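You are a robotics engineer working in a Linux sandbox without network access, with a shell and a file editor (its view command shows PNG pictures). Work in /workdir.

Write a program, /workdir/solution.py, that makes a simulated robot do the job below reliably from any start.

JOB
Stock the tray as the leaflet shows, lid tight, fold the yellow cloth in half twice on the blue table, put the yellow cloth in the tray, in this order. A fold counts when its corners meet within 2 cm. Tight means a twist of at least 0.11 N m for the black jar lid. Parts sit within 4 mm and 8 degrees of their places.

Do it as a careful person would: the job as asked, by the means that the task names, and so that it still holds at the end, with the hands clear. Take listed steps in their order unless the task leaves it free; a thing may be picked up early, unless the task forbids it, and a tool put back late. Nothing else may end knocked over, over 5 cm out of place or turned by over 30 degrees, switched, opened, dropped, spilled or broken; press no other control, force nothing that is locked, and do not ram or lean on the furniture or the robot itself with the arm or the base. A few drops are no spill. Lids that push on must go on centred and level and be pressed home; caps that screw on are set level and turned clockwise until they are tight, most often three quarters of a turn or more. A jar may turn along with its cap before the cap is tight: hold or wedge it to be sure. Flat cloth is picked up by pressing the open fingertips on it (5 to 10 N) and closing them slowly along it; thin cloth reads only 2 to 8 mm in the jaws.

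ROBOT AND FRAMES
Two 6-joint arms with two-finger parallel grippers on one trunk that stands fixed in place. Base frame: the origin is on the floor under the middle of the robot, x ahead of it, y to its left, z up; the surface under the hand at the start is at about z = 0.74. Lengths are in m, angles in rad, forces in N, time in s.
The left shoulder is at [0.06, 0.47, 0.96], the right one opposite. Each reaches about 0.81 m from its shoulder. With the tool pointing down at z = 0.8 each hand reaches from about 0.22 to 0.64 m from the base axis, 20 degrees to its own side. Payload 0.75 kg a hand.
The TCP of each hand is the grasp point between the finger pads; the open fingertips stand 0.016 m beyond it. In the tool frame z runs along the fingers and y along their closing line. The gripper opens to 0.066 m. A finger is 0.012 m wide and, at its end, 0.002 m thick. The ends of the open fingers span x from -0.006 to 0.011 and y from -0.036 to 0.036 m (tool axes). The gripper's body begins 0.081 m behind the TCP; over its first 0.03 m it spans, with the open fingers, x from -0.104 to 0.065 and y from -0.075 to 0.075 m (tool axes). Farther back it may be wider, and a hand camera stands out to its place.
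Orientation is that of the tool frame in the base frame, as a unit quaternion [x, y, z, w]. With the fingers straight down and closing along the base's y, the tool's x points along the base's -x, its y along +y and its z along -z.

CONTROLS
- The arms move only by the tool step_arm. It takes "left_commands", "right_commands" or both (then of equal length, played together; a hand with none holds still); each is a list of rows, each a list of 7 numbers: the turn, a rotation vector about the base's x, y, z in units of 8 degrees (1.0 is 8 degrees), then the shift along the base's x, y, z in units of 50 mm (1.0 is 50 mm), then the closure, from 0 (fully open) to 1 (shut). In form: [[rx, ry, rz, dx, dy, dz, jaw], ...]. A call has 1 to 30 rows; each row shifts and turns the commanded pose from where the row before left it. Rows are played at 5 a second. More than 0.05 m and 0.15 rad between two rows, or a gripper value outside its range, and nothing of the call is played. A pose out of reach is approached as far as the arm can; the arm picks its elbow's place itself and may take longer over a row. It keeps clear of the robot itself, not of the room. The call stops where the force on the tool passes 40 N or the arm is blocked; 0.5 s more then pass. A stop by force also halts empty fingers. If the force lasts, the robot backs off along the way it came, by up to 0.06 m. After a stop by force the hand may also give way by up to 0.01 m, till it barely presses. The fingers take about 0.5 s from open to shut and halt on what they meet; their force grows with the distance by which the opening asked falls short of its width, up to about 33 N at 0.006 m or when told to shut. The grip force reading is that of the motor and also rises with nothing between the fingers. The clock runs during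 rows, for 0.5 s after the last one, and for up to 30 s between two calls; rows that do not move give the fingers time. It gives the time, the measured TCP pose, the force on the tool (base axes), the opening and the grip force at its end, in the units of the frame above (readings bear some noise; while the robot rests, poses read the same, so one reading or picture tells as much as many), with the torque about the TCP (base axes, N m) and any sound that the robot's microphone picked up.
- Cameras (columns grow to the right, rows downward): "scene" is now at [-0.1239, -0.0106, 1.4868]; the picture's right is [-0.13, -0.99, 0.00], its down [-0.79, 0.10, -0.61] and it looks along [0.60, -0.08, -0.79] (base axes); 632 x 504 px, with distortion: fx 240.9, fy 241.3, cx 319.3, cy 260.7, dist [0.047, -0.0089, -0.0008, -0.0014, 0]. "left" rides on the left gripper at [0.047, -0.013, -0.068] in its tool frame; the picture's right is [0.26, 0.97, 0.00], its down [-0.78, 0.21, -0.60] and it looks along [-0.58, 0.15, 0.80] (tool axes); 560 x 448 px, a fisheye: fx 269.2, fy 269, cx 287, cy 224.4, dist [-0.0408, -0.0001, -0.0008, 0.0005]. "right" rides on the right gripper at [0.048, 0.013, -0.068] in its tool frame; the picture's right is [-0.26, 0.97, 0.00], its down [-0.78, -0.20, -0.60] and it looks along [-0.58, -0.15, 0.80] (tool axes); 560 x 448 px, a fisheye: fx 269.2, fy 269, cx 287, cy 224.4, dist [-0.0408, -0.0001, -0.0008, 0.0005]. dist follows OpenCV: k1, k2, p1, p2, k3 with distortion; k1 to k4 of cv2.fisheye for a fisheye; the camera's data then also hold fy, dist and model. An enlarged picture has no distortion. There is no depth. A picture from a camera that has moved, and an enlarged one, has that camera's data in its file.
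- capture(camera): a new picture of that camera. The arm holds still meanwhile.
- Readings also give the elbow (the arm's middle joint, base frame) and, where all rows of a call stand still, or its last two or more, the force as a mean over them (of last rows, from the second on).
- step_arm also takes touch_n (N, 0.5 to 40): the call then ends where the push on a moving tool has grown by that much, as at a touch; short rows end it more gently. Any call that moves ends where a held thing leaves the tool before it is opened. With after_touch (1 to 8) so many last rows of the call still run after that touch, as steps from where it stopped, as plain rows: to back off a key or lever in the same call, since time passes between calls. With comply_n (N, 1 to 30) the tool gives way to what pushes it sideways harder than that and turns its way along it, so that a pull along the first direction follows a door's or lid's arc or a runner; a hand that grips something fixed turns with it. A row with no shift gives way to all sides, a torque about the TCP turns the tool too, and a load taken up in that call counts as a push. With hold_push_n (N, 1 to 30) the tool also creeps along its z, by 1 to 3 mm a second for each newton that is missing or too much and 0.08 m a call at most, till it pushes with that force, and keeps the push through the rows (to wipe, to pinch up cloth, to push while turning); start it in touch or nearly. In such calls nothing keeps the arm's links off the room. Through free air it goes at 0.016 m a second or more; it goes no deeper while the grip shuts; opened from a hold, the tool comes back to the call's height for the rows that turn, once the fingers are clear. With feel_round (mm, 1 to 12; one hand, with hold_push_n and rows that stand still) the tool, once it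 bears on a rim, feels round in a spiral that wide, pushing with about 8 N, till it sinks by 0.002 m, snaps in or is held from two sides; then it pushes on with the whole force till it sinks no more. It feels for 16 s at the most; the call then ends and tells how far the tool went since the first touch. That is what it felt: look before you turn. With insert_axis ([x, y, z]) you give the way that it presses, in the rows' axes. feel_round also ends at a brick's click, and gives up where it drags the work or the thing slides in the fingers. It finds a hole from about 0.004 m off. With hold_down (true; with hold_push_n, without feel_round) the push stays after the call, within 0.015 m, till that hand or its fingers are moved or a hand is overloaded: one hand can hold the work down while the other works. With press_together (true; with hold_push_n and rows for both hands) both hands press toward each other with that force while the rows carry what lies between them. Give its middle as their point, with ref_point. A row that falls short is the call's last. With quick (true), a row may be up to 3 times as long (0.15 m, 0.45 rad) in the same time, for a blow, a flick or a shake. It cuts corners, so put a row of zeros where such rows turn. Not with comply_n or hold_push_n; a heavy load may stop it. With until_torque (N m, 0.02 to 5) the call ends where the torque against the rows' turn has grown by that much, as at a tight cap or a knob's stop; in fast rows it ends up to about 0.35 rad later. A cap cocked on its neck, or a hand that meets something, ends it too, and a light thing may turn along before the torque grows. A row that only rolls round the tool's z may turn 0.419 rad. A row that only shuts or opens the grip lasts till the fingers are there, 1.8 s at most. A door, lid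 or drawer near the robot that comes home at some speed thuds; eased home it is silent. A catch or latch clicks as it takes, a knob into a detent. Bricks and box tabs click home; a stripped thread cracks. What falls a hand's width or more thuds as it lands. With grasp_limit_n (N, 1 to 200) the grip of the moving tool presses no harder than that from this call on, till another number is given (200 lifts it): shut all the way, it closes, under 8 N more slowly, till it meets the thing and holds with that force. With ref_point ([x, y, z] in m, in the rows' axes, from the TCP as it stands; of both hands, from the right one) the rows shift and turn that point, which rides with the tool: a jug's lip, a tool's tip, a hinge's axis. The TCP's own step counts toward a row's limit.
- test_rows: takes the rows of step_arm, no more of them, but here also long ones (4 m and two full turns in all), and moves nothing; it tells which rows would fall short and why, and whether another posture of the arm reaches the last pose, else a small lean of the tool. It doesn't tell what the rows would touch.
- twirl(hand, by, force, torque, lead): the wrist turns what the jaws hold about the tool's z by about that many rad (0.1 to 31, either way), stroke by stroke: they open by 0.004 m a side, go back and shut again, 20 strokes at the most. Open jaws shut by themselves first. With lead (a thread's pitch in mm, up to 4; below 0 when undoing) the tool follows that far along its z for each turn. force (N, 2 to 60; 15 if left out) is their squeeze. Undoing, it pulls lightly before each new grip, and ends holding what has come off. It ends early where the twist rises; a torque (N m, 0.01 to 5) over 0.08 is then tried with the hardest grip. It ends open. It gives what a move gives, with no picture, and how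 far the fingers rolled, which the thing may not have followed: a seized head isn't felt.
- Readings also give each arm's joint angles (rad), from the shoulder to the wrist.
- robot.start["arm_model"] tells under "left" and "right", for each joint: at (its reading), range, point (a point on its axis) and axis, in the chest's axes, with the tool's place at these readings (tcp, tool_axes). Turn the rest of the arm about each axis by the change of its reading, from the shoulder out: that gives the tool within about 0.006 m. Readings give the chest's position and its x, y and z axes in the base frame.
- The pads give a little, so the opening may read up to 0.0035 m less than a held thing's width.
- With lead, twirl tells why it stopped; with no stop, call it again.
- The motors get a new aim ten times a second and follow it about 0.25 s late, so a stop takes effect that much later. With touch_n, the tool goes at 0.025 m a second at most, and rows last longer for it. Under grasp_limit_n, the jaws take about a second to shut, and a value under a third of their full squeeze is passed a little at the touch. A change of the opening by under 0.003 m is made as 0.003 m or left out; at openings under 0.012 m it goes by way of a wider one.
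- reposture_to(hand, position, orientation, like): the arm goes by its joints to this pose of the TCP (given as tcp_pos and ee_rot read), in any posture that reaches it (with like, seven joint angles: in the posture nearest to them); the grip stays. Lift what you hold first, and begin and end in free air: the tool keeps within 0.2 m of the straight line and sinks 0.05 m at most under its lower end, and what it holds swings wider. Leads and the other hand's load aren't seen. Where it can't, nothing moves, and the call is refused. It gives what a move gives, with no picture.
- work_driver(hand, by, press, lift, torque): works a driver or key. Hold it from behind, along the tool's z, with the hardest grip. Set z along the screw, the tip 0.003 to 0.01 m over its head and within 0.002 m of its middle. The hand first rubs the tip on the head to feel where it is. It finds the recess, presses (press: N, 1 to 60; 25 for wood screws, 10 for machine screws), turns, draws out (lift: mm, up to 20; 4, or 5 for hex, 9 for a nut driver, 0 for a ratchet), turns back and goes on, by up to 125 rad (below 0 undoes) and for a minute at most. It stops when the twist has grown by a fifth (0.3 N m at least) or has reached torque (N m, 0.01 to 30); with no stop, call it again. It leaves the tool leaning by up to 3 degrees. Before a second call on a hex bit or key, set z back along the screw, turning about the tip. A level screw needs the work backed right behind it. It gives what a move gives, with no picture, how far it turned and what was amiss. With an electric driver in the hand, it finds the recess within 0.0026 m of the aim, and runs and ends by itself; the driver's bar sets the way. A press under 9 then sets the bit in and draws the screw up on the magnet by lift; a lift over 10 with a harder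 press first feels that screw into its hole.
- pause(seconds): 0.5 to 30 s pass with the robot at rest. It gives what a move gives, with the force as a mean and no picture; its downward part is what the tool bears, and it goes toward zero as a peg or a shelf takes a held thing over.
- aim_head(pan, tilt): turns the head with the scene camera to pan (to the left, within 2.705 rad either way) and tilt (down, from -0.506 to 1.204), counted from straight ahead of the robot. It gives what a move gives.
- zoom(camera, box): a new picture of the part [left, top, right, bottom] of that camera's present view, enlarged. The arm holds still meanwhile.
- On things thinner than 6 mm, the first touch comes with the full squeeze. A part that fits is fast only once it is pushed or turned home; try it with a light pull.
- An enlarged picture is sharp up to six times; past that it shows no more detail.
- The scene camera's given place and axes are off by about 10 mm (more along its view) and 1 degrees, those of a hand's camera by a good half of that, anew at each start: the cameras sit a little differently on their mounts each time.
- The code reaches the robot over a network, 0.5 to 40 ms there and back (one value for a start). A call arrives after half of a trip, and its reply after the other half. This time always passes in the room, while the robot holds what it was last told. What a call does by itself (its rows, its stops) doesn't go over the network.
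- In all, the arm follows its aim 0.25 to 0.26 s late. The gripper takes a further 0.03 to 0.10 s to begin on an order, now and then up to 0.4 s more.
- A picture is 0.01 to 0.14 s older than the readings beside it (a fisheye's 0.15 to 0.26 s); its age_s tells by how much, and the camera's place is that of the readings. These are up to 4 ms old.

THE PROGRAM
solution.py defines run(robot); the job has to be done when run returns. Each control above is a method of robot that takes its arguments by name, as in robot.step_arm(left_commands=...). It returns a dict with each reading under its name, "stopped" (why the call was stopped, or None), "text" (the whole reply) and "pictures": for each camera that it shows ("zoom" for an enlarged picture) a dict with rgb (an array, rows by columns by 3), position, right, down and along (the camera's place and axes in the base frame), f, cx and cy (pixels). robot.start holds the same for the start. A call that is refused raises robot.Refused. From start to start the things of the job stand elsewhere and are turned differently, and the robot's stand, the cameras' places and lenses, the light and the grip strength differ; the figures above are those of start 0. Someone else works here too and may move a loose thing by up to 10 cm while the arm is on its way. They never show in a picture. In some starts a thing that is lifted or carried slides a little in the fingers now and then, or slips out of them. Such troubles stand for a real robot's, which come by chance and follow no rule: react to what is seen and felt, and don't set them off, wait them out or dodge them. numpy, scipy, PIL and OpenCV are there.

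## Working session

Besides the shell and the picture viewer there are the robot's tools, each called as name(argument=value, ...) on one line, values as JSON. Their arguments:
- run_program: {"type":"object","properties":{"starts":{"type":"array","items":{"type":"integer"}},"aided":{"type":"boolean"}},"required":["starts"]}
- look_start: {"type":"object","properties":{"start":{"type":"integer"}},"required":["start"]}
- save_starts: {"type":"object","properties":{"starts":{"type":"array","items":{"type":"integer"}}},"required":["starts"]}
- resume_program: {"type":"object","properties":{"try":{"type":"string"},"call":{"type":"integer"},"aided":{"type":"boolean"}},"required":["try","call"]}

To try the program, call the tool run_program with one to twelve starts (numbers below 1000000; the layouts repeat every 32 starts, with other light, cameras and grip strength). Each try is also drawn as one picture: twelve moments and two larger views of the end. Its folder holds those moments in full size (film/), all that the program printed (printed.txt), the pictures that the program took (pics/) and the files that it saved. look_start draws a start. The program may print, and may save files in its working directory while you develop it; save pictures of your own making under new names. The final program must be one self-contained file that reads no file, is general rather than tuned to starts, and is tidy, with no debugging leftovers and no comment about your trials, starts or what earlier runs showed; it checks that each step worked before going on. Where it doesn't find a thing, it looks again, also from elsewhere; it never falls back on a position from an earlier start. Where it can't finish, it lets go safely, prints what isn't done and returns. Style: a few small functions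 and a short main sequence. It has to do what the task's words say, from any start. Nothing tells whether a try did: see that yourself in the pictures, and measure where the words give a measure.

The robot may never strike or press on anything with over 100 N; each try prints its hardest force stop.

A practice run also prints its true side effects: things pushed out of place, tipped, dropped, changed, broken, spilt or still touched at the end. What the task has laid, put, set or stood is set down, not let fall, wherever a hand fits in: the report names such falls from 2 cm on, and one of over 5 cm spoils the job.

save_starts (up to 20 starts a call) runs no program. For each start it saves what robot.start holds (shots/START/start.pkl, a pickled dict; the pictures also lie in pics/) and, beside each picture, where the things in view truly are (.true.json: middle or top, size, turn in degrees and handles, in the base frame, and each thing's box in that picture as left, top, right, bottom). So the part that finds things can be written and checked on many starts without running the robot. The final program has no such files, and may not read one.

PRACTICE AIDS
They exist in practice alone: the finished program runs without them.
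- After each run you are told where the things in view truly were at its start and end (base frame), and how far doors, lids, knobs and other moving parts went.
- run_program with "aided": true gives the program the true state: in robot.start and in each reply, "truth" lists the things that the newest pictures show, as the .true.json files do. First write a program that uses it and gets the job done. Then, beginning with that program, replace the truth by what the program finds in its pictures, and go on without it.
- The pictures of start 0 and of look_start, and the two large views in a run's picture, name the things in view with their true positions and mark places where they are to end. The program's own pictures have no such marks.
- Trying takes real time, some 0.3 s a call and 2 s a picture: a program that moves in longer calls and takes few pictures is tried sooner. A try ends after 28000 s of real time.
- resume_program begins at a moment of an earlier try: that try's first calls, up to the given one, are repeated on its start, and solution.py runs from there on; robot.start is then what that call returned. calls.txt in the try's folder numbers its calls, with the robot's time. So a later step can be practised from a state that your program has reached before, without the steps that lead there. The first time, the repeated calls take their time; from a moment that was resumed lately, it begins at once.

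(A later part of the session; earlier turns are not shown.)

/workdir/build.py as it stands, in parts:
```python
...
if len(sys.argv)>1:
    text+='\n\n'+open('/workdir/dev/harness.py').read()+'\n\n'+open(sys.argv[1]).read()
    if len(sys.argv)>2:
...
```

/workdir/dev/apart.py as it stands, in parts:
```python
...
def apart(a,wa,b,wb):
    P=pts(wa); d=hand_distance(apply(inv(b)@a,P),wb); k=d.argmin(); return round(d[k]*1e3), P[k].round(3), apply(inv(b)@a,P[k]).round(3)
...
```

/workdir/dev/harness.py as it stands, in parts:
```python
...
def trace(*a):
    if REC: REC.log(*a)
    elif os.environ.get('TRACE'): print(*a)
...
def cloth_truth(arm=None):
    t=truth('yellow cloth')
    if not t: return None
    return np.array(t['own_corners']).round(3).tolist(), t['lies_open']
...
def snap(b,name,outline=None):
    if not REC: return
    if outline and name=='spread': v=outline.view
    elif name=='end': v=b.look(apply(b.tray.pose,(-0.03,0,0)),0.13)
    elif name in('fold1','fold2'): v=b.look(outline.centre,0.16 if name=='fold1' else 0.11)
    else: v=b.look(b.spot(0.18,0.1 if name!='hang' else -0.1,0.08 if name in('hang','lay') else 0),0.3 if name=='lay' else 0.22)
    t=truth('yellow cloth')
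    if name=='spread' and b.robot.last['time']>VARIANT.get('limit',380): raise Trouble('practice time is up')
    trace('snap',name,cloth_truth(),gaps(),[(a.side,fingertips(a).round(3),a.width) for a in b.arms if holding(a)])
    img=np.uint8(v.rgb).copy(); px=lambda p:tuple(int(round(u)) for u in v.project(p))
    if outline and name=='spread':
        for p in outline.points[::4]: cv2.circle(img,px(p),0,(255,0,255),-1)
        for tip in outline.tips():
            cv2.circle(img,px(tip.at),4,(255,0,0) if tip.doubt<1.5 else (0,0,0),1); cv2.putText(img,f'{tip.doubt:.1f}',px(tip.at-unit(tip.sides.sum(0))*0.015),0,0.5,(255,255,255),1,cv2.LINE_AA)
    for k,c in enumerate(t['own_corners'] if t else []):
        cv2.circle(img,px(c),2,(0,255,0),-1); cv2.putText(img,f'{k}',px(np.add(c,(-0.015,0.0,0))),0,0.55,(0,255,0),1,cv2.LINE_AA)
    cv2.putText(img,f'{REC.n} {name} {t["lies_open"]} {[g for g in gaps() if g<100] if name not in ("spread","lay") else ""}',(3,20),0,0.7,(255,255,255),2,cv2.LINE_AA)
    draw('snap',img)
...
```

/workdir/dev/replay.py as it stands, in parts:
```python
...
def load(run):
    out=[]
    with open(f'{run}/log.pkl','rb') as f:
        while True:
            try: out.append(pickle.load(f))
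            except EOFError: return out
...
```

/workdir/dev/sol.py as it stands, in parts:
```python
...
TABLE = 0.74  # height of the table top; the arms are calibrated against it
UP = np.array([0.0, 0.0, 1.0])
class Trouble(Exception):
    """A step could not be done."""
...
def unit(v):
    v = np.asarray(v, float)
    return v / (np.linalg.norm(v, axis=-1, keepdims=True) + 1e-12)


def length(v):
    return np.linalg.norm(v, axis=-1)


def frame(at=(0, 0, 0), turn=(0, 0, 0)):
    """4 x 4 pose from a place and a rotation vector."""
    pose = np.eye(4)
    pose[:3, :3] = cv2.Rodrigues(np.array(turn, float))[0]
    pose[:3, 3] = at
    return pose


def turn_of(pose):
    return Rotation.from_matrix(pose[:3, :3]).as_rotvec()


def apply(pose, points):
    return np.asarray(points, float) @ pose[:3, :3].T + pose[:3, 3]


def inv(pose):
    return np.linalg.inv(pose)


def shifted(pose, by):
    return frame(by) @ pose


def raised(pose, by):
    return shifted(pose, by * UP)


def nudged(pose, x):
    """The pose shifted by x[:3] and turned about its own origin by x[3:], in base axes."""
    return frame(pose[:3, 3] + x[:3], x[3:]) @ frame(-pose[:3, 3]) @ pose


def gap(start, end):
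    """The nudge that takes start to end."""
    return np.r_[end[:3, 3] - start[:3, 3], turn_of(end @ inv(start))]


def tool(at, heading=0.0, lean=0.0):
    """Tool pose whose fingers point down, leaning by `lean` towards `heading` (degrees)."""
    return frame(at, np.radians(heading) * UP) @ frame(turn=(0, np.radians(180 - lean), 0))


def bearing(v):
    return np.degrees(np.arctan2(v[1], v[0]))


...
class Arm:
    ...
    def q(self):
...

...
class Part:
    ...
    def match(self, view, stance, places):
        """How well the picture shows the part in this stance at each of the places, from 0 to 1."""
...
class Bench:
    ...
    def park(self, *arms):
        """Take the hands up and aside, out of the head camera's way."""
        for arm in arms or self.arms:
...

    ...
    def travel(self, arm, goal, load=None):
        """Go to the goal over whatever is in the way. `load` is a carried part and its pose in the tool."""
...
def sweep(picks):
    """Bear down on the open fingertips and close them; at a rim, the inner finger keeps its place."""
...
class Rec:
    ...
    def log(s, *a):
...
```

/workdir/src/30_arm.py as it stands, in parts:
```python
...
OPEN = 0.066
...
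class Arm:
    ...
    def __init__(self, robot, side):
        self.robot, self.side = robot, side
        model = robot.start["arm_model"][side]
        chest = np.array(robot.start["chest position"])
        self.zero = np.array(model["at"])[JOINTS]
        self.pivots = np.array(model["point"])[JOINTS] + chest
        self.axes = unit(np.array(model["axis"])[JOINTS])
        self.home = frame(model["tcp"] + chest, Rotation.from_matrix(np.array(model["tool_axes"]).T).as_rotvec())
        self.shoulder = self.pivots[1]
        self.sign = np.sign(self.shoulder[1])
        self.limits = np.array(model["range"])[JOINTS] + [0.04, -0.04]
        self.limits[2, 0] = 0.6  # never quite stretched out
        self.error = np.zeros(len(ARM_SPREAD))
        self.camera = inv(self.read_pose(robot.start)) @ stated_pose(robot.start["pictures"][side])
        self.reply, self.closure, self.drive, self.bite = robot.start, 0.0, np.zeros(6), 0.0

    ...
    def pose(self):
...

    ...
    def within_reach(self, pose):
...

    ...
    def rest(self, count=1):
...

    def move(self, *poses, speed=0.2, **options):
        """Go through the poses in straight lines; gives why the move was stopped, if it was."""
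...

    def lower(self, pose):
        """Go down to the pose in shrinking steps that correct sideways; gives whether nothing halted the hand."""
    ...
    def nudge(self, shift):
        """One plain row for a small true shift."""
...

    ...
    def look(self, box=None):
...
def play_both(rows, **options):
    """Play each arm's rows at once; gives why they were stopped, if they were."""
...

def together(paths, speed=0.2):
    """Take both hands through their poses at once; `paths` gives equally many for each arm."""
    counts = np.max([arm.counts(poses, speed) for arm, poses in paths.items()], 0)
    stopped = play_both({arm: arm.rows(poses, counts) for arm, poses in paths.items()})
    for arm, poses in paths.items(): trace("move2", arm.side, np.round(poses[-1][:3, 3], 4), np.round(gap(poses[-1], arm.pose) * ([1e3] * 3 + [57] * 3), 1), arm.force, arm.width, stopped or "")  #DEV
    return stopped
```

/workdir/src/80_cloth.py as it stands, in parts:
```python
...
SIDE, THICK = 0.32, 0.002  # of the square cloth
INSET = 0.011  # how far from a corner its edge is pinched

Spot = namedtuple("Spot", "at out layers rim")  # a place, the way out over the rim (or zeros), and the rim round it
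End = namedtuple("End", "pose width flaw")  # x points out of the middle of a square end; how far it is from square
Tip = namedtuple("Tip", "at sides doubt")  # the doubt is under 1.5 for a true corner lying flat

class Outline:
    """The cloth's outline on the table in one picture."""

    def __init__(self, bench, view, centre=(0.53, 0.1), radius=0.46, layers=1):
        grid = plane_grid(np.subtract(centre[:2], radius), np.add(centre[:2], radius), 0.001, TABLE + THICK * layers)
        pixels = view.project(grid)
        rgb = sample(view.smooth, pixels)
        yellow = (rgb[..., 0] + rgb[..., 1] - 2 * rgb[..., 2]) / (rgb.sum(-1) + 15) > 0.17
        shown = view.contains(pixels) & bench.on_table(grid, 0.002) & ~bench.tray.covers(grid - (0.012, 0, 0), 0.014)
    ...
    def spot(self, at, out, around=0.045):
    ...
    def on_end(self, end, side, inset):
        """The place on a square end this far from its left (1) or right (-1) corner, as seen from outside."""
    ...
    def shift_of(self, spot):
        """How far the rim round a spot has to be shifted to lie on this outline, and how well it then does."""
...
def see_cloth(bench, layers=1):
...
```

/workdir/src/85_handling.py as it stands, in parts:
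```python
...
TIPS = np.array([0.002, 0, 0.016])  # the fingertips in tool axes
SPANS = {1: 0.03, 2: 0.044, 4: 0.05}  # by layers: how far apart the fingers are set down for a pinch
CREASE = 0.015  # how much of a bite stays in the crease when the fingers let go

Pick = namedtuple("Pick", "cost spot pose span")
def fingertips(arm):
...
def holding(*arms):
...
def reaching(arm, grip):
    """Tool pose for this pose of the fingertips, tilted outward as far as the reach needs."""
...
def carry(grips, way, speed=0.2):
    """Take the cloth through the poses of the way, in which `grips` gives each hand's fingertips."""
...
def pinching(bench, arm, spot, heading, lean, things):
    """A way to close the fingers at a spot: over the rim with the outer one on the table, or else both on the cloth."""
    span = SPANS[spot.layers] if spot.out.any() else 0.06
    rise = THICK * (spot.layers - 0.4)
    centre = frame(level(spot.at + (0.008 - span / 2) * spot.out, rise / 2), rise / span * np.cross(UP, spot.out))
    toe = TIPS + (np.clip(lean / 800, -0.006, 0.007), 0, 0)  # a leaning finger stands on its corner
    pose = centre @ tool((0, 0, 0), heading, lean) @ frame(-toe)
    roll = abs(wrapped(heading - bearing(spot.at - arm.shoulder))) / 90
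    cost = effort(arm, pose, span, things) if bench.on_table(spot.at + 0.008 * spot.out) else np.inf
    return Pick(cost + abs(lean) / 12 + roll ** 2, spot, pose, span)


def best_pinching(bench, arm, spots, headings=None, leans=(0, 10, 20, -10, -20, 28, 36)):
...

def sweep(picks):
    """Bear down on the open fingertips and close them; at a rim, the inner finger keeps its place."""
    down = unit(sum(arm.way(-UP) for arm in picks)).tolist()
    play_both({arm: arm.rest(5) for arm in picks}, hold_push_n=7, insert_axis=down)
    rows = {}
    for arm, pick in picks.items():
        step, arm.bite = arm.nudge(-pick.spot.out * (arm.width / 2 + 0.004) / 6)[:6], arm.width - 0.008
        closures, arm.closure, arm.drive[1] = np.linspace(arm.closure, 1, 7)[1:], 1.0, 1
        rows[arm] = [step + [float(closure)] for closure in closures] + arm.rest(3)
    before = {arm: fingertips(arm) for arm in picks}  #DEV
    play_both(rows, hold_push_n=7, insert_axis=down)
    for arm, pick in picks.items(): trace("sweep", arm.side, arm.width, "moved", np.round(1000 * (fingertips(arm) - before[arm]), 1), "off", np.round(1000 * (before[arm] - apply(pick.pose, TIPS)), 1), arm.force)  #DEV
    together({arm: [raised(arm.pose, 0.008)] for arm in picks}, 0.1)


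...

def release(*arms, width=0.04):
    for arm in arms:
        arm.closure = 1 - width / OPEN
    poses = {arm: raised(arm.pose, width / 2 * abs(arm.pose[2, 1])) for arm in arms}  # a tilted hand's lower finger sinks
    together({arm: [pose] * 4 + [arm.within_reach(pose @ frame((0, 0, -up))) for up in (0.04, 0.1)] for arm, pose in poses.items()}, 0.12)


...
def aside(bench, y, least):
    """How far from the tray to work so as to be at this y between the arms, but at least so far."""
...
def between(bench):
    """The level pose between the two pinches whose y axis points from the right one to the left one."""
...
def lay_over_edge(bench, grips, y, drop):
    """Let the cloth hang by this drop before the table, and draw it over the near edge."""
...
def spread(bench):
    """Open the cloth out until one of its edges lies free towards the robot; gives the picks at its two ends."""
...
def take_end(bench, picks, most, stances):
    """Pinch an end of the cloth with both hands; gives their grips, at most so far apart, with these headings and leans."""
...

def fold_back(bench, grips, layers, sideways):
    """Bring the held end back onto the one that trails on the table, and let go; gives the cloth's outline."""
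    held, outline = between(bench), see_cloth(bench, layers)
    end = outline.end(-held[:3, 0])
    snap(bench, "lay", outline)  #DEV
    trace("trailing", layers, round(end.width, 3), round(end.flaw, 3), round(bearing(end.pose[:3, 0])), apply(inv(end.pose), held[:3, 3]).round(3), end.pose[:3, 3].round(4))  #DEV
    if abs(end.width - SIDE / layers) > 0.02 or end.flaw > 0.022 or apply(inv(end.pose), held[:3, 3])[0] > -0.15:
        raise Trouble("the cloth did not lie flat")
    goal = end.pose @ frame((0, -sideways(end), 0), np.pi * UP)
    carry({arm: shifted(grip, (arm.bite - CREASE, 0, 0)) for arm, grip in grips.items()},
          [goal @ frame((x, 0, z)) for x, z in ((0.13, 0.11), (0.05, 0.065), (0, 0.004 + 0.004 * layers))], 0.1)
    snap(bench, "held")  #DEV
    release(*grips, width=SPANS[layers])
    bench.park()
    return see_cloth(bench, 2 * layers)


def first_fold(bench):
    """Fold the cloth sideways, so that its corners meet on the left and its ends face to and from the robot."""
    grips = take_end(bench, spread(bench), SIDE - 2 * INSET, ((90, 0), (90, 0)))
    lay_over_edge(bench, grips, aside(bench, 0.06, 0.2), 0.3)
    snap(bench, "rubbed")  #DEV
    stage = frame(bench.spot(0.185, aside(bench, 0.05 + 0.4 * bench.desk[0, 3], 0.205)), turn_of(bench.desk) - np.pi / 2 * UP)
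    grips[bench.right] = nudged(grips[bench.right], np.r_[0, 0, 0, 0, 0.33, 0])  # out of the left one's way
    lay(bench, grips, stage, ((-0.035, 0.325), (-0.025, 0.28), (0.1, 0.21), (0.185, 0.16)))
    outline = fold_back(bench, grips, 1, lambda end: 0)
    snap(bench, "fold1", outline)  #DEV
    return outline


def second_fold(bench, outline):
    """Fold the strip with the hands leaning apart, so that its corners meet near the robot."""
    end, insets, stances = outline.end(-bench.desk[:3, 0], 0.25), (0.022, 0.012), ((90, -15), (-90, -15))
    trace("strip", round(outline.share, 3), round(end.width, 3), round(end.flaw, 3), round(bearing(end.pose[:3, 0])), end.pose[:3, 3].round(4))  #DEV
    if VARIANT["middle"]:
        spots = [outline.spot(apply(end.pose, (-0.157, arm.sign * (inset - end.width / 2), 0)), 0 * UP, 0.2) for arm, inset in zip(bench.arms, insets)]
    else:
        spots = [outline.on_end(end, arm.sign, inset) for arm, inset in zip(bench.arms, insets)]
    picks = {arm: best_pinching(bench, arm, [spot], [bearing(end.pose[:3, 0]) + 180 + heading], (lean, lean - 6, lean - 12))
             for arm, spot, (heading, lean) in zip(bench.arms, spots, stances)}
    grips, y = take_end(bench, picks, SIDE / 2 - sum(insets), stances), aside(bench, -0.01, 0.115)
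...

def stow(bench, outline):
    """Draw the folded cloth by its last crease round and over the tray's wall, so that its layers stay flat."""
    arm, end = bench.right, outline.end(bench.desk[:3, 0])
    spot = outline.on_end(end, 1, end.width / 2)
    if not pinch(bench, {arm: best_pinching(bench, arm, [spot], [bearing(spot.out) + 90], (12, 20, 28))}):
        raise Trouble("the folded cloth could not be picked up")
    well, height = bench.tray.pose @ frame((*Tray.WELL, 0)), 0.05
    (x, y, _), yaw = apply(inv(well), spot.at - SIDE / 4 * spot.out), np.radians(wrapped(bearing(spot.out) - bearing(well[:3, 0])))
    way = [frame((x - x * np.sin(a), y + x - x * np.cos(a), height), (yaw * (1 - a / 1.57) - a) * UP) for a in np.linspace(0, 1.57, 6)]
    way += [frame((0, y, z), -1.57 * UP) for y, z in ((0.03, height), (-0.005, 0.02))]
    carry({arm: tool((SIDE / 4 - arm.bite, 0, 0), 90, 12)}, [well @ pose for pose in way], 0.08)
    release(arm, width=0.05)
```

```bash
cd /workdir && awk '{n=substr($1,2)+0; if(n>=112&&n<=142) print}' runs/031_start19/log.txt | cut -c1-200 | grep -v "snap"; echo; awk '{n=substr($1,2)+0; if(n>=312&&n<=323) print}' runs/031_start10/log.txt | cut -c1-200; echo;  awk '{n=substr($1,2)+0; if(n>=100&&n<=108) print}' runs/031_start22/log.txt | cut -c1-200; echo;  awk '{n=substr($1,2)+0; if(n>=372&&n<=385) print}' runs/031_start4/log.txt | cut -c1-200; echo;  awk '{n=substr($1,2)+0; if(n>=205&&n<=212) print}' runs/031_start8/log.txt | cut -c1-200
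```

```text
[112 t=167] step 0.97 end 0.315 0.006 -178
[113 t=170] move2 left [0.5705 0.2071 0.8782] [ 0.9  0.3 -4.1 -0.2  0.2  0.1] [ 1.6 -1.  -5.4] 0.0403 
[114 t=174] move left [0.2726 0.2058 0.8465] [ 4.2 -2.1  1.   0.  -0.3  0. ] [ 0.7 -0.7  4.1] 0.0302 
[116 t=175] spot left [0.2699 0.2037 0.742 ] [ 1. -4.  0.] 0.5
[117 t=176] move left [0.2772 0.202  0.7866] [-1.1 -0.4  0.3 -0.2  0.  -0.1] [ 0.5 -1.1  3.3] 0.0302 
[118 t=177] move left [0.2772 0.202  0.7742] [-0.1  1.2 -0.5  0.   0.3  0. ] [ 0.1 -1.7  3.6] 0.0302 
[119 t=178] move left [0.2772 0.202  0.7677] [-0.9  2.4 -0.5  0.5  0.3  0.2] [-1.5  2.5  2.7] 0.0302 
[120 t=178] move left [0.2772 0.202  0.7631] [ 0.2 -1.3  1.2 -0.1 -0.3  0.2] [-0.8  2.4  3.6] 0.0302 
[121 t=179] move left [0.2772 0.202  0.7616] [-0.8 -1.6  0.7 -0.1 -0.2 -0. ] [-0.2  1.   2.8] 0.0302 
[122 t=184] move right [ 0.2854 -0.0869  0.8465] [-4.1  1.   0.6 -0.5 -0.1 -0. ] [0.5 1.6 2.8] 0.0302 
[124 t=185] spot right [ 0.2827 -0.0891  0.742 ] [2. 0. 0.] 0.5
[125 t=186] move right [ 0.291  -0.0868  0.7866] [ 1.7 -0.4  0.   0.1  0.  -0.4] [1.1 1.7 3.1] 0.0302 
[126 t=186] move right [ 0.291  -0.0868  0.7741] [ 1.5 -0.6  0.2 -0.2 -0.1  0.1] [0.6 1.6 2.8] 0.0302 
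[127 t=187] move right [ 0.291  -0.0868  0.768 ] [ 0.9 -0.3 -0.5 -0.   0.  -0.1] [0.5 0.8 3.3] 0.0302 
[128 t=188] move right [ 0.291  -0.0868  0.7635] [ 0.2  0.5  1.4 -0.1  0.   0.1] [1.2 1.7 3.2] 0.0302 
[129 t=188] move right [ 0.291  -0.0868  0.7616] [-0.   0.3 -0.4 -0.1  0.   0.1] [1.9 1.4 3.3] 0.0302 
[131 t=192] sweep left 0.0017 moved [16.7 -1.2  0.6] off [-0.7 -1.5 -2. ] [-4.7  2.5  9.7]
[131 t=192] sweep right 0.0 moved [12.   3.2  0.7] off [ 0.6  1.5 -0.5] [-6.2 -6.1  9.3]
[132 t=193] move2 left [0.2931 0.1994 0.7633] [ 1.5  1.1 -1.   0.2  0.2  0.3] [ 0.8 -2.3 -6.7] 0.0017 
[132 t=193] move2 right [ 0.3036 -0.0823  0.7647] [ 2.  -2.1 -4.6 -0.2  0.2 -0.2] [ 5.2  9.8 -4.9] 0.0 
[134 t=195] move right [ 0.296  -0.0866  0.7616] [ 2.1 -0.3  0.4  0.1 -0.1 -0.2] [ 5.3  8.9 -5.4] 0.04 
[136 t=199] sweep right 0.0 moved [18.2  3.8 -1.7] off [9.6 4.  1.7] [-5.8 -5.7 10.2]
[137 t=200] move2 right [ 0.3185 -0.0793  0.7647] [ 3.  -5.4 -5.  -0.6  0.5 -0.1] [ 3.1  4.8 -5.5] 0.0 
[139 t=201] pinch left [0.2699 0.2037 0.742 ] -178 [ 0.04  0.   -1.  ] width 0.0017  tips [0.2964 0.1988 0.7473] truth ([[0.294, 0.214, 0.741], [0.315, -0.093, 0.744], [0.594, -0.087, 0.743], [0.573, 
[141 t=202] pinch right [ 0.2827 -0.0891  0.742 ] -178 [ 0.04  0.   -1.  ] width 0.0 again tips [ 0.3225 -0.0861  0.7442] truth ([[0.294, 0.214, 0.741], [0.315, -0.092, 0.744], [0.594, -0.087, 0.743],
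[141 t=202] trouble the cloth could not be picked up

[312 t=461] move right [ 0.561 -0.076  0.77 ] [-0.2 -0.6 -1.4  0.1  0.2 -0.1] [13.8 12.1 -3.9] 0.0303 
[313 t=461] move right [ 0.561  -0.076   0.7646] [ 1.7  0.6  2.7  0.4 -0.7 -0.2] [-6.1 -4.9  1.9] 0.0303 
[314 t=462] move right [ 0.561  -0.076   0.7637] [-0.8 -1.3 -1.5 -0.3  0.1 -0. ] [-13.2 -11.2   2.9] 0.0303 
[316 t=466] sweep left 0.0063 moved [1.7 9.9 0.7] off [ 0.1 -2.8  0.2] [  3.3 -12.4  10.1]
[316 t=466] sweep right 0.0063 moved [ 5.3 15.5  0.3] off [1.  0.8 1.4] [-11.  -10.4   9.1]
[317 t=467] move2 left [ 0.268  -0.036   0.7656] [ 2.9  8.8 -7.6  1.   0.5  0.6] [  6.  -15.7  -3.3] 0.0015 
[317 t=467] move2 right [ 0.5671 -0.0597  0.7684] [-3.7  0.3 -7.9 -0.3  0.7 -0.1] [15.5 11.9 -2.9] 0.0063 
[319 t=468] pinch left [ 0.264  -0.0483  0.742 ] -103 [ 0.01  0.04 -1.  ] width 0.0015  tips [ 0.2691 -0.0263  0.7421] truth ([[0.595, 0.214, 0.754], [0.561, -0.061, 0.75], [0.258, -0.024, 0.752], [0.
[321 t=469] pinch right [ 0.56   -0.0823  0.742 ] -90 [ 0.34  0.04 -0.94] width 0.0063  tips [ 0.5667 -0.0587  0.7448] truth ([[0.595, 0.214, 0.754], [0.561, -0.061, 0.75], [0.258, -0.024, 0.752], [0.
[321 t=469] apart 0.299 -84
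[322 t=473] move2 left [0.2236 0.1877 1.076 ] [ 64.1 -36.2 -45.1   0.5  -0.6  25.2] [ 0.  -1.1  0.4] 0.0015 stopped in row 16 (right hand): the held thing left the tool; the commanded pose is now the 
[322 t=473] move2 right [ 0.2212 -0.1117  1.076 ] [186.7  -9.1 -45.3   0.7  -0.8  25.8] [ 0.5 -0.5 -1.2] 0.0 stopped in row 16 (right hand): the held thing left the tool; the commanded pose is now the
[322 t=473] trouble the cloth could not be carried
[323 t=473] snap trouble ([[0.447, -0.011, 0.753], [0.193, 0.116, 0.751], [0.28, 0.161, 1.026], [0.316, 0.258, 0.75]], 0.37) [284, 292, 295, 299, 363, 188] [('left', array([0.287, 0.154, 1.015]), 0.00

[100 t=144] move right [ 0.438  -0.0342  0.7637] [ 0.1  0.8  0.1  0.4 -0.2  0.2] [-2.4 -4.6  1.5] 0.0298 
[101 t=145] move right [ 0.438  -0.0342  0.7616] [-1.8 -1.  -1.7 -0.5  0.6  0.2] [-11.6 -13.6   2.7] 0.0298 
[103 t=148] sweep right 0.0081 moved [13.3  8.3  0.8] off [ 0.6  1.1 -1. ] [-12.8 -13.5   9.3]
[104 t=149] move2 right [ 0.452  -0.0248  0.7644] [ 1.3 -1.8 -6.7  0.   0.  -0.2] [13.4 15.2 -2.9] 0.0056 
[106 t=150] pinch right [ 0.431 -0.034  0.742] -172 [ 0.04  0.01 -1.  ] width 0.0056  tips [ 0.4545 -0.0288  0.7418] truth ([[0.503, 0.083, 0.741], [0.6, 0.24, 0.759], [0.56, 0.027, 0.741], [0.43, -0.
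[106 t=150] apart 0.309 30
[107 t=152] move2 left [0.272  0.2477 1.046 ] [ 334.3  -10.2 -184.1   -1.3  -10.7  -30.3] [-2.4  1.2  0.5] 0.0022 stopped in row 4 (right hand): the held thing left the tool; the commanded pose is now
[107 t=152] move2 right [ 0.2688 -0.0592  1.046 ] [ 184.9   24.7 -187.4    5.8   -3.3  -30.6] [-6.1 -5.6 -0.2] 0.0 stopped in row 4 (right hand): the held thing left the tool; the commanded pose is no
[107 t=152] trouble the cloth could not be carried
[108 t=152] snap trouble ([[0.507, 0.091, 0.741], [0.6, 0.24, 0.844], [0.563, 0.03, 0.743], [0.444, -0.093, 0.743]], 0.4) [204, 236, 171, 194, 83, 381] [('left', array([0.607, 0.238, 0.846]), 0.0022)]

[372 t=590] move right [ 0.5031 -0.0761  0.8465] [-2.2 -4.2  0.2 -1.  -0.5  0. ] [-12.3 -11.4   0.8] 0.0298 
[374 t=591] spot right [ 0.503 -0.077  0.742] [-2.  0.  0.] 1.1
[375 t=592] move right [ 0.5066 -0.0733  0.7866] [ 0.6  0.7  1.6  0.2 -0.2  0. ] [-9.9 -8.1  2.6] 0.0298 
[376 t=593] move right [ 0.5066 -0.0733  0.7749] [-0.7 -1.1 -2.7 -0.3  0.6  0.1] [-7.4 -5.6  3.4] 0.0298 
[377 t=594] move right [ 0.5066 -0.0733  0.7669] [ 2.1  0.8  1.1  0.2 -0.2  0. ] [3.6 3.8 2.2] 0.0298 
[378 t=594] move right [ 0.5066 -0.0733  0.7639] [-0.7 -1.2 -3.4 -0.  -0.2  0.1] [17.5 15.7 -4.4] 0.0298 
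[380 t=598] sweep right 0.0098 moved [12.8  7.5  4.2] off [2.3 1.9 2.8] [-25.9 -21.1   8. ]
[381 t=599] move2 right [ 0.5211 -0.0644  0.7716] [ 3.7  2.5 10.3  0.7 -0.5 -0.1] [-18.4 -16.8   4. ] 0.0025 
[383 t=600] pinch right [ 0.503 -0.077  0.742] -164 [ 0.04  0.01 -1.  ] width 0.0025  tips [ 0.5269 -0.0629  0.7661] truth ([[0.554, 0.256, 0.768], [0.442, 0.001, 0.75], [0.564, -0.12, 0.741], [0.376,
[383 t=600] apart 0.316 3
[384 t=601] move2 left [0.2116 0.2536 1.046 ] [ 336.9    0.1 -248.9   -0.    -0.3   -3.6] [ 0.3 -0.1  2.5] 0.0018 stopped in row 3 (right hand): the force on the tool passed its limit at 40 N (the rea
[384 t=601] move2 right [ 0.2093 -0.0618  1.046 ] [ 307.3   -9.9 -262.1    3.9   -5.1   -3. ] [-14.3 -12.2   1.3] 0.0025 stopped in row 3 (right hand): the force on the tool passed its limit at 40 N (
[384 t=601] trouble the cloth could not be carried
[385 t=601] snap trouble ([[0.554, 0.257, 0.789], [0.448, -0.002, 0.75], [0.542, -0.132, 0.741], [0.384, 0.033, 0.748]], 0.36) [283, 161, 229, 284, 392, 73] [('left', array([0.547, 0.253, 0.781]), 0.0

[205 t=300] move right [0.3376 0.0431 0.7669] [ 0.2 -0.3 -0.8  0.1  0.1  0.1] [-2.5 -3.8  3.3] 0.0445 
[206 t=300] move right [0.3376 0.0431 0.764 ] [ 0.1 -0.5 -0.1 -0.3  0.  -0. ] [-5.5 -9.1  3.2] 0.0445 
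[208 t=303] sweep left 0.0373 moved [-2.1 -1.  -0.1] off [ 1.5 -0.1 -2.4] [-2.   2.   6.8]
[208 t=303] sweep right 0.029 moved [-1.8  1.8 -0.6] off [ 1.4  1.4 -0.5] [ 4.   7.5 -0.4]
[209 t=304] move2 left [0.3422 0.1677 0.7635] [ 2.  -0.3  3.3 -0.4 -0.4  0.2] [ 3.4 -3.3 -6.5] 0.0031 
[209 t=304] move2 right [0.3372 0.0462 0.7649] [ 0.3 -0.9  2.9 -0.1 -0.1  0.1] [ 5.8 10.8 -5.1] 0.0025 
[211 t=304] pinch left [0.3269 0.1687 0.744 ] 179 [ 0.07 -0.26 -0.96] width 0.0031  tips [0.3451 0.1612 0.7521] truth ([[0.343, 0.179, 0.767], [0.629, 0.194, 0.743], [0.633, 0.185, 0.741], [0.351, 0.1
```

```bash
cd /workdir && cat > dev/pinches.py <<'EOF'
import sys,glob,re,numpy as np,collections
rows=[]
for run in sys.argv[1:]:
  for d in sorted(glob.glob(f'/workdir/runs/{run}_start*')):
    L=open(d+'/log.txt').read().split('\n'); sweep={}
    for i,l in enumerate(L):
        m=re.match(r'\[(\d+) t=\d+\] sweep (\w+) ([\d.e-]+)',l)
        if m: sweep.setdefault(m.group(2),[]).append(float(m.group(3)))
        m=re.match(r'\[(\d+) t=\d+\] pinch (\w+) (\[.*?\]) .*?width ([\d.e-]+)',l)
        if not m: continue
        side,w=m.group(2),float(m.group(4)); z=float(m.group(3).strip('[]').split()[2]); later=[]
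        for k in L[i+1:i+14]:
            mm=re.match(r'\[\d+ t=\d+\] move2 '+side+r' \[.*?\] \[.*?\] \[.*?\] ([\d.e-]+) ?(.*)',k)
            if mm: later.append((float(mm.group(1)),'left the tool' in mm.group(2) and side in mm.group(2)[:40]))
        later=[x for x in later[:2] if x[0]<0.015]
        rows.append((round((z-0.74)/0.002),sweep.pop(side,[np.nan]),w,later[-1][0] if later else np.nan,d[-14:],m.group(1)))
for layers in (1,2,4):
    R=[r for r in rows if r[0]==layers]; print('layers',layers,len(R))
    for lo,hi in((-1,.0008),(.0008,.003),(.003,.0045),(.0045,.0055),(.0055,.007),(.007,.1)):
        Q=[r for r in R if lo<=r[2]<hi]; print('  after lift',lo,hi,len(Q),'lost',sum(r[3]<0.0008 for r in Q),'collapsed',sum(0.0008<r[3]<r[2]-0.002 for r in Q))
    print('  first sweep jam share',np.mean([r[1][0]>0.005 for r in R]) if R else '')
print([r for r in rows if r[3]<0.0008 and r[2]>0.0008])
EOF
python3 dev/pinches.py 022 024 025 031; python3 - <<'EOF'
import pickle
f=open('/workdir/runs/031_start8/log.pkl','rb')
while True:
    try: n,name,kw,q=pickle.load(f)
    except EOFError: break
    if n in (207,208): print(n,name,{k:v for k,v in kw.items() if 'commands' not in k},q['stopped'])
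f=open('/workdir/runs/031_start4/log.pkl','rb')
while True:
    try: n,name,kw,q=pickle.load(f)
    except EOFError: break
    if n in (384,): print(n,name,{k:v for k,v in kw.items() if 'commands' not in k},q['stopped'])
EOF
```

```text
layers 1 518
  after lift -1 0.0008 35 lost 2 collapsed 0
  after lift 0.0008 0.003 399 lost 0 collapsed 0
  after lift 0.003 0.0045 41 lost 0 collapsed 4
  after lift 0.0045 0.0055 7 lost 0 collapsed 3
  after lift 0.0055 0.007 10 lost 2 collapsed 4
  after lift 0.007 0.1 26 lost 2 collapsed 4
  first sweep jam share 0.17953667953667954
layers 2 54
  after lift -1 0.0008 4 lost 0 collapsed 0
  after lift 0.0008 0.003 19 lost 0 collapsed 0
  after lift 0.003 0.0045 23 lost 0 collapsed 0
  after lift 0.0045 0.0055 1 lost 0 collapsed 0
  after lift 0.0055 0.007 2 lost 0 collapsed 0
  after lift 0.007 0.1 5 lost 0 collapsed 2
  first sweep jam share 0.4444444444444444
layers 4 8
  after lift -1 0.0008 0 lost 0 collapsed 0
  after lift 0.0008 0.003 1 lost 0 collapsed 0
  after lift 0.003 0.0045 3 lost 0 collapsed 0
  after lift 0.0045 0.0055 0 lost 0 collapsed 0
  after lift 0.0055 0.007 1 lost 0 collapsed 1
  after lift 0.007 0.1 3 lost 0 collapsed 2
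  first sweep jam share 0.5
[(1, [0.0086], 0.0086, 0.0, 'uns/024_start5', '191'), (1, [0.0081], 0.008, 0.0, 'uns/025_start6', '266'), (1, [0.0063], 0.0063, 0.0, 'ns/031_start10', '321'), (1, [0.0081], 0.0056, 0.0, 'ns/031_start22', '106')]
207 step_arm {'hold_push_n': 7, 'insert_axis': [0.014118138872337116, 0.019834773223752933, -0.9997035860318515]} None
208 step_arm {'hold_push_n': 7, 'insert_axis': [0.014118138872337116, 0.019834773223752933, -0.9997035860318515]} stopped in row 2 (left hand): the force on the tool passed its limit at 40 N (the readings are from after the stop); the commanded pose is now the measured one
384 step_arm {} stopped in row 3 (right hand): the force on the tool passed its limit at 40 N (the readings are from after the stop); the commanded pose is now the measured one
```

```bash
cd /workdir && cp src/80_cloth.py dev/old80f.txt && cp src/85_handling.py dev/old85f.txt && python3 - <<'EOF'
import re
p='src/30_arm.py'; s=open(p).read()
s=s.replace('def together(paths, speed=0.2):','def together(paths, speed=0.2, **options):').replace('stopped = play_both({arm: arm.rows(poses, counts) for arm, poses in paths.items()})','stopped = play_both({arm: arm.rows(poses, counts) for arm, poses in paths.items()}, **options)')
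open(p,'w').write(s)
p='src/85_handling.py'; s=open(p).read()
s=s.replace('''SPANS = {1: 0.03, 2: 0.044, 4: 0.05}  # by layers: how far apart the fingers are set down for a pinch
CREASE = 0.015  # how much of a bite stays in the crease when the fingers let go
''','''SPANS = {1: 0.03, 2: 0.049, 4: 0.05}  # by layers: how far apart the fingers are set down for a pinch
SPRING = 0.011  # how far a pinched edge springs out when the fingers let go
''')
a=s.index('def sweep(picks):'); b=s.index('def release(')
s=s[:a]+'''def bearing_down(arms):
    return {"hold_push_n": 7, "insert_axis": unit(sum(arm.way(-UP) for arm in arms)).tolist()}


def sweep(picks):
    """Bear down on the open fingertips and close them while the inner one keeps its place; gives their openings."""
    play_both({arm: arm.rest(5) for arm in picks}, **bearing_down(picks))
    rows = {}
    for arm, pick in picks.items():
        step = arm.nudge(-pick.spot.out * (arm.width / 2 + 0.004) / 6)[:6]
        closures, arm.closure, arm.drive[1] = np.linspace(arm.closure, 1, 7)[1:], 1.0, 1
        rows[arm] = [step + [float(closure)] for closure in closures] + arm.rest(3)
    before = {arm: fingertips(arm) for arm in picks}  #DEV
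    stopped = play_both(rows, **bearing_down(picks))
    for arm, pick in picks.items(): trace("sweep", arm.side, arm.width, "moved", np.round(1000 * (fingertips(arm) - before[arm]), 1), "off", np.round(1000 * (before[arm] - apply(pick.pose, TIPS)), 1), arm.force, stopped or "")  #DEV
    widths = {arm: arm.width for arm in picks}
    together({arm: [raised(arm.pose, 0.008)] for arm in picks}, 0.1)
    return widths


def pinch(bench, picks):
    """Pinch the cloth up with one or both hands, where their cameras find the spots; gives whether they hold it."""
    if any(pick.cost == np.inf for pick in picks.values()):
        return False
    empty = dict(picks)
    for attempt in range(3):
        for arm, pick in empty.items():
            if attempt:
                release(arm, width=pick.span)
            arm.closure = 1 - pick.span / OPEN
            bench.travel(arm, arm.within_reach(pick.pose @ frame((0, 0, -0.09))))
            radius = length(pick.spot.rim - pick.spot.at).max() + 0.06
            shift, miss = Outline(bench, arm.look(), pick.spot.at, radius, pick.spot.layers).shift_of(pick.spot)
            trace("spot", arm.side, pick.spot.at, np.round(shift * 1000), round(miss * 1000, 1))  #DEV
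            empty[arm] = pick = pick._replace(pose=shifted(pick.pose, shift), spot=pick.spot.moved(shift))
            arm.move(raised(pick.pose, 0.03))
            arm.lower(raised(pick.pose, 0.004 + 0.001 * pick.spot.layers))
        widths = sweep(empty)
        for arm, pick in empty.items(): arm.look(); trace("pinch", arm.side, pick.spot.at, round(bearing(pick.spot.out)), np.round(pick.pose[:3, 2], 2), "width", arm.width, attempt, "tips", fingertips(arm), "truth", cloth_truth(arm))  #DEV
        # a loop with a flat top keeps the fingers apart and lets the inner one of two loose layers go
        empty = {arm: pick._replace(pose=shifted(pick.pose, -0.012 * pick.spot.out), spot=pick.spot.moved(-0.012 * pick.spot.out))
                 for arm, pick in empty.items()
                 if not holding(arm) or pick.spot.layers == 2 and arm is bench.left and widths[arm] > 0.005}
        if not empty:
            break
    return holding(*picks)


'''+s[b:]
a=s.index('def fold_back('); b=s.index('def stow(')
s=s[:a]+'''def fold_back(bench, grips, layers, sideways):
    """Bring the held end back onto the one that trails on the table, and let go; gives the cloth's outline."""
    held, outline = between(bench), see_cloth(bench, layers)
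    end = outline.end(-held[:3, 0])
    snap(bench, "lay", outline)  #DEV
    trace("trailing", layers, round(end.width, 3), round(end.flaw, 3), round(bearing(end.pose[:3, 0])), apply(inv(end.pose), held[:3, 3]).round(3), end.pose[:3, 3].round(4))  #DEV
    if abs(end.width - SIDE / layers) > 0.02 or end.flaw > 0.022 or apply(inv(end.pose), held[:3, 3])[0] > -0.2:
        raise Trouble("the cloth did not lie flat")
    goal = end.pose @ frame((-SPRING, -sideways(end), 0), np.pi * UP)
    carry(grips, [goal @ frame((x, 0, z)) for x, z in ((0.14, 0.115), (0.05, 0.065), (0, 0.004 + 0.004 * layers))], 0.1)
    snap(bench, "held")  #DEV
    release(*grips, width=SPANS[layers])
    bench.park()
    return see_cloth(bench, 2 * layers)


def first_fold(bench):
    """Fold the cloth so that its corners meet near the robot."""
    grips = take_end(bench, spread(bench), SIDE - 2 * INSET, ((90, 0), (90, 0)))
    lay_over_edge(bench, grips, aside(bench, 0.06, 0.2), 0.3)
    outline = fold_back(bench, grips, 1, lambda end: 0)
    snap(bench, "fold1", outline)  #DEV
    return outline


def bear_on(bench, grips, width):
    """Press on the cloth with the fingertips at these poses, so far apart."""
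    for arm, grip in grips.items():
        arm.closure, pose = 1 - width / OPEN, reaching(arm, grip)
        bench.travel(arm, arm.within_reach(raised(pose, 0.035)))
        arm.lower(raised(pose, 0.006))
    play_both({arm: arm.rest(5) for arm in grips}, **bearing_down(grips))
    for arm in grips:
        arm.drive[1] = 1
        trace("bear", arm.side, fingertips(arm), np.round(1000 * (fingertips(arm) - grips[arm][:3, 3]), 1), arm.force)  #DEV


def lift(*arms):
    together({arm: [arm.within_reach(raised(arm.pose, 0.04))] for arm in arms}, 0.12)


def crease(bench, outline):
    """Press the left half of the strip's fold flat, so that its layers keep together there."""
    spine = outline.end(bench.desk[:3, 0], 0.1)
    for inset in (0.045, 0.078):
        bear_on(bench, {bench.left: spine.pose @ tool((-0.007, spine.width / 2 - inset, 0))}, OPEN)
        lift(bench.left)
    snap(bench, "creased")  #DEV


def turn_strip(bench, outline):
    """Slide the strip round under two fingertips, till its right end faces the robot."""
    start = outline.end(-bench.desk[:3, 0], 0.1).pose @ frame((-SIDE / 4, 0, 0), np.pi * UP)
    goal = frame(bench.spot(0.185, aside(bench, 0.085, 0.2), start[2, 3] - TABLE), turn_of(bench.desk) - np.pi / 2 * UP)
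    grips = {arm: tool((0, 0.11 * arm.sign, 0), 90 - 45 * arm.sign) for arm in bench.arms}
    bear_on(bench, {arm: start @ grip for arm, grip in grips.items()}, 0)
    way = [nudged(start, gap(start, goal) * np.repeat([min(1.4 * part, 1), part], 3)) for part in np.linspace(0, 1, 7)[1:]]
    spots = {arm: shifted(grip, apply(inv(start), fingertips(arm)) - grip[:3, 3]) for arm, grip in grips.items()}
    together({arm: [reaching(arm, pose @ grip) for pose in way] for arm, grip in spots.items()}, 0.11, **bearing_down(grips))
    lift(*grips)
    bench.park()
    outline = see_cloth(bench, 2)
    snap(bench, "turned", outline)  #DEV
    return outline


def second_fold(bench, outline):
    """Fold the strip with the hands leaning apart, so that its corners meet near the robot."""
    end, insets, stances = outline.end(-bench.desk[:3, 0], 0.25), (0.019, 0.012), ((90, -15), (-90, -15))
    trace("strip", round(outline.share, 3), round(end.width, 3), round(end.flaw, 3), round(bearing(end.pose[:3, 0])), end.pose[:3, 3].round(4))  #DEV
    picks = {arm: best_pinching(bench, arm, [outline.on_end(end, arm.sign, inset)], [bearing(end.pose[:3, 0]) + 180 + heading],
                                (lean, lean - 6, lean - 12)) for arm, inset, (heading, lean) in zip(bench.arms, insets, stances)}
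    grips = take_end(bench, picks, SIDE / 2 - sum(insets), stances)
    snap(bench, "gathered")  #DEV
    carry(grips, [between(bench) @ frame((0.03, 0, 0.06))], 0.12); snap(bench, "lifted")  #DEV
    lay_over_edge(bench, grips, aside(bench, -0.01, 0.115), 0.285)
    outline = fold_back(bench, grips, 2, lambda end: end.width / 2 - insets[0] - 0.003 - grips[bench.left][1, 3])
    snap(bench, "fold2", outline)  #DEV
    return outline


def pat(bench, outline):
    """Press the packet's open end flat."""
    end = outline.end(-bench.desk[:3, 0])
    for inside, inset in ((0.02, 0.052), (0.008, 0.042)):
        bear_on(bench, {bench.left: end.pose @ tool((-inside, inset - end.width / 2, 0), 180)}, OPEN)
        lift(bench.left)
    bench.park()
    outline = see_cloth(bench, 4)
    snap(bench, "patted", outline)  #DEV
    return outline


'''+s[b:]
s=s.replace("tool((SIDE / 4 - arm.bite, 0, 0), 90, 12)","tool((SIDE / 4 - 0.042, 0, 0), 90, 12)")
open(p,'w').write(s)
p='src/80_cloth.py'; s=open(p).read()
s=s.replace('''Spot = namedtuple("Spot", "at out layers rim")  # a place, the way out over the rim (or zeros), and the rim round it
''','')
s=s.replace('''class Outline:''','''class Spot(namedtuple("Spot", "at out layers rim")):
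    """A place on the cloth's rim, the way out from there, and the stretch of the rim round it."""

    def moved(self, by):
        return self._replace(at=self.at + by, rim=self.rim + by)


class Outline:''')
open(p,'w').write(s)
p='src/85_handling.py'; s=open(p).read()
s=s.replace('''    """A way to close the fingers at a spot: over the rim with the outer one on the table, or else both on the cloth."""
    span = SPANS[spot.layers] if spot.out.any() else 0.06
    rise = THICK * (spot.layers - 0.4)
''','''    """A way to close the fingers over the rim at a spot, with the outer one on the table."""
    span, rise = SPANS[spot.layers], THICK * (spot.layers - 0.4)
''')
open(p,'w').write(s)
p='src/30_arm.py'; s=open(p).read()
s=s.replace("self.reply, self.closure, self.drive, self.bite = robot.start, 0.0, np.zeros(6), 0.0","self.reply, self.closure, self.drive = robot.start, 0.0, np.zeros(6)")
open(p,'w').write(s)
p='dev/harness.py'; s=open(p).read()
s=s.replace("elif name in('fold1','fold2'): v=b.look(outline.centre,0.16 if name=='fold1' else 0.11)","elif name in('fold1','fold2','turned','patted'): v=b.look(outline.centre,0.16 if name in('fold1','turned') else 0.11)")
open(p,'w').write(s)
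EOF
grep -n "bite" src/*.py; grep -n "def effort" -A12 src/70_stock.py; cat dev/chk88.py | head -40
```

```text
12:def effort(arm, pose, width, things):
13-    """The cost of working at this pose: infinite where the arm cannot get or the hand does not fit."""
14-    if arm.stretch(pose) > REACH:
15-        return np.inf
16-    room = min(clearance(raised(pose, up), width, things) for up in (0, 0.03))
17-    if room < 0.003:
18-        return np.inf
19-    return arm.strain(pose) + 0.1 * arm.strain(arm.within_reach(raised(pose, 0.06))) + 0.01 / min(room, 0.02)
20-
21-
22-def holds(part, pose):
23-    """Ways to take the part at this pose: (lean, tool pose) for the fingers round its gripping height."""
24-    if pose[2, 2] > 0.5:
import sys,os,re; sys.path.insert(0,'/workdir/dev')
from clothview import *
from apart import apart
import sol,time
def fake(b,c,size,layers,yaw=0):
    o=Outline.__new__(Outline); P=frame(level(c,0.002),np.radians(yaw)*UP); hx,hy=size[0]/2,size[1]/2
    k=apply(P,[(-hx,hy,0),(hx,hy,0),(hx,-hy,0),(-hx,-hy,0)]); o.points=np.concatenate([np.linspace(k[i-1],k[i],300) for i in range(4)])
    o.layers=layers; o.centre=level(c,0.002); o.share=1; return o
def report(b,poses,label):
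    L,R=poses; things=b.obstacles()
    print('   ',label,'tilt',[round(np.degrees(np.arccos(-p[2,2]))) for p in poses],'strain',[float(round(a.strain(p),1)) for a,p in zip(b.arms,poses)],'room',[round(1000*clearance(p,0.02,things)) for p in poses],'apart',apart(L,0.03,R,0.03)[0], 'tips',[apply(p,TIPS).round(2).tolist() for p in poses])
for s in map(int,sys.argv[1:]):
    run=f'runs/022_start{s}'; b=state(run,'clear'); b.loose=[]; print(s,b.spot(0,0)); T={}
    sol.fingertips=lambda a:T[a]
    def pinch(bench,picks):
        if len(picks)==2 and all(p.cost<np.inf for p in picks.values()): report(b,[p.pose for p in picks.values()],'pick')
        print('   costs',[round(p.cost,1) for p in picks.values()])
        for a in picks: a.bite=picks[a].span-0.008; T[a]=picks[a].spot.at
        return all(p.cost<np.inf for p in picks.values())
    def carry(grips,way,speed=0):
        for pose in way:
            if len(grips)==2: report(b,[reaching(a,pose@g) for a,g in grips.items()],'way')
        for a,g in grips.items(): T[a]=(way[-1]@g)[:3,3]
    sol.pinch=pinch; sol.carry=carry; sol.release=lambda *a,**k:None; sol.snap=lambda *a:None; b.park=lambda *a:None
    flat=fake(b,b.spot(0.185,aside(b,-0.11,0.05)+0.15),(0.32,0.32),1)
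    side=fake(b,b.spot(0.185,aside(b,0.05+0.4*b.desk[0,3],0.205)-0.16),(0.32,0.32),1)
    strip=fake(b,b.spot(0.185,aside(b,0.05+0.4*b.desk[0,3],0.205)-0.08),(0.32,0.16),2)
    laid=fake(b,b.spot(0.185,aside(b,-0.01,0.115)),(0.32,0.16),2)
    seq=iter([side,strip,laid,laid,laid])
    sol.spread=lambda b:free_edge(b,flat); sol.see_cloth=lambda b,l:next(seq)
    try: first_fold(b); second_fold(b,strip); sol.VARIANT['middle']=1; second_fold(b,strip); sol.VARIANT['middle']=0
    except Trouble as e: print(e)
```

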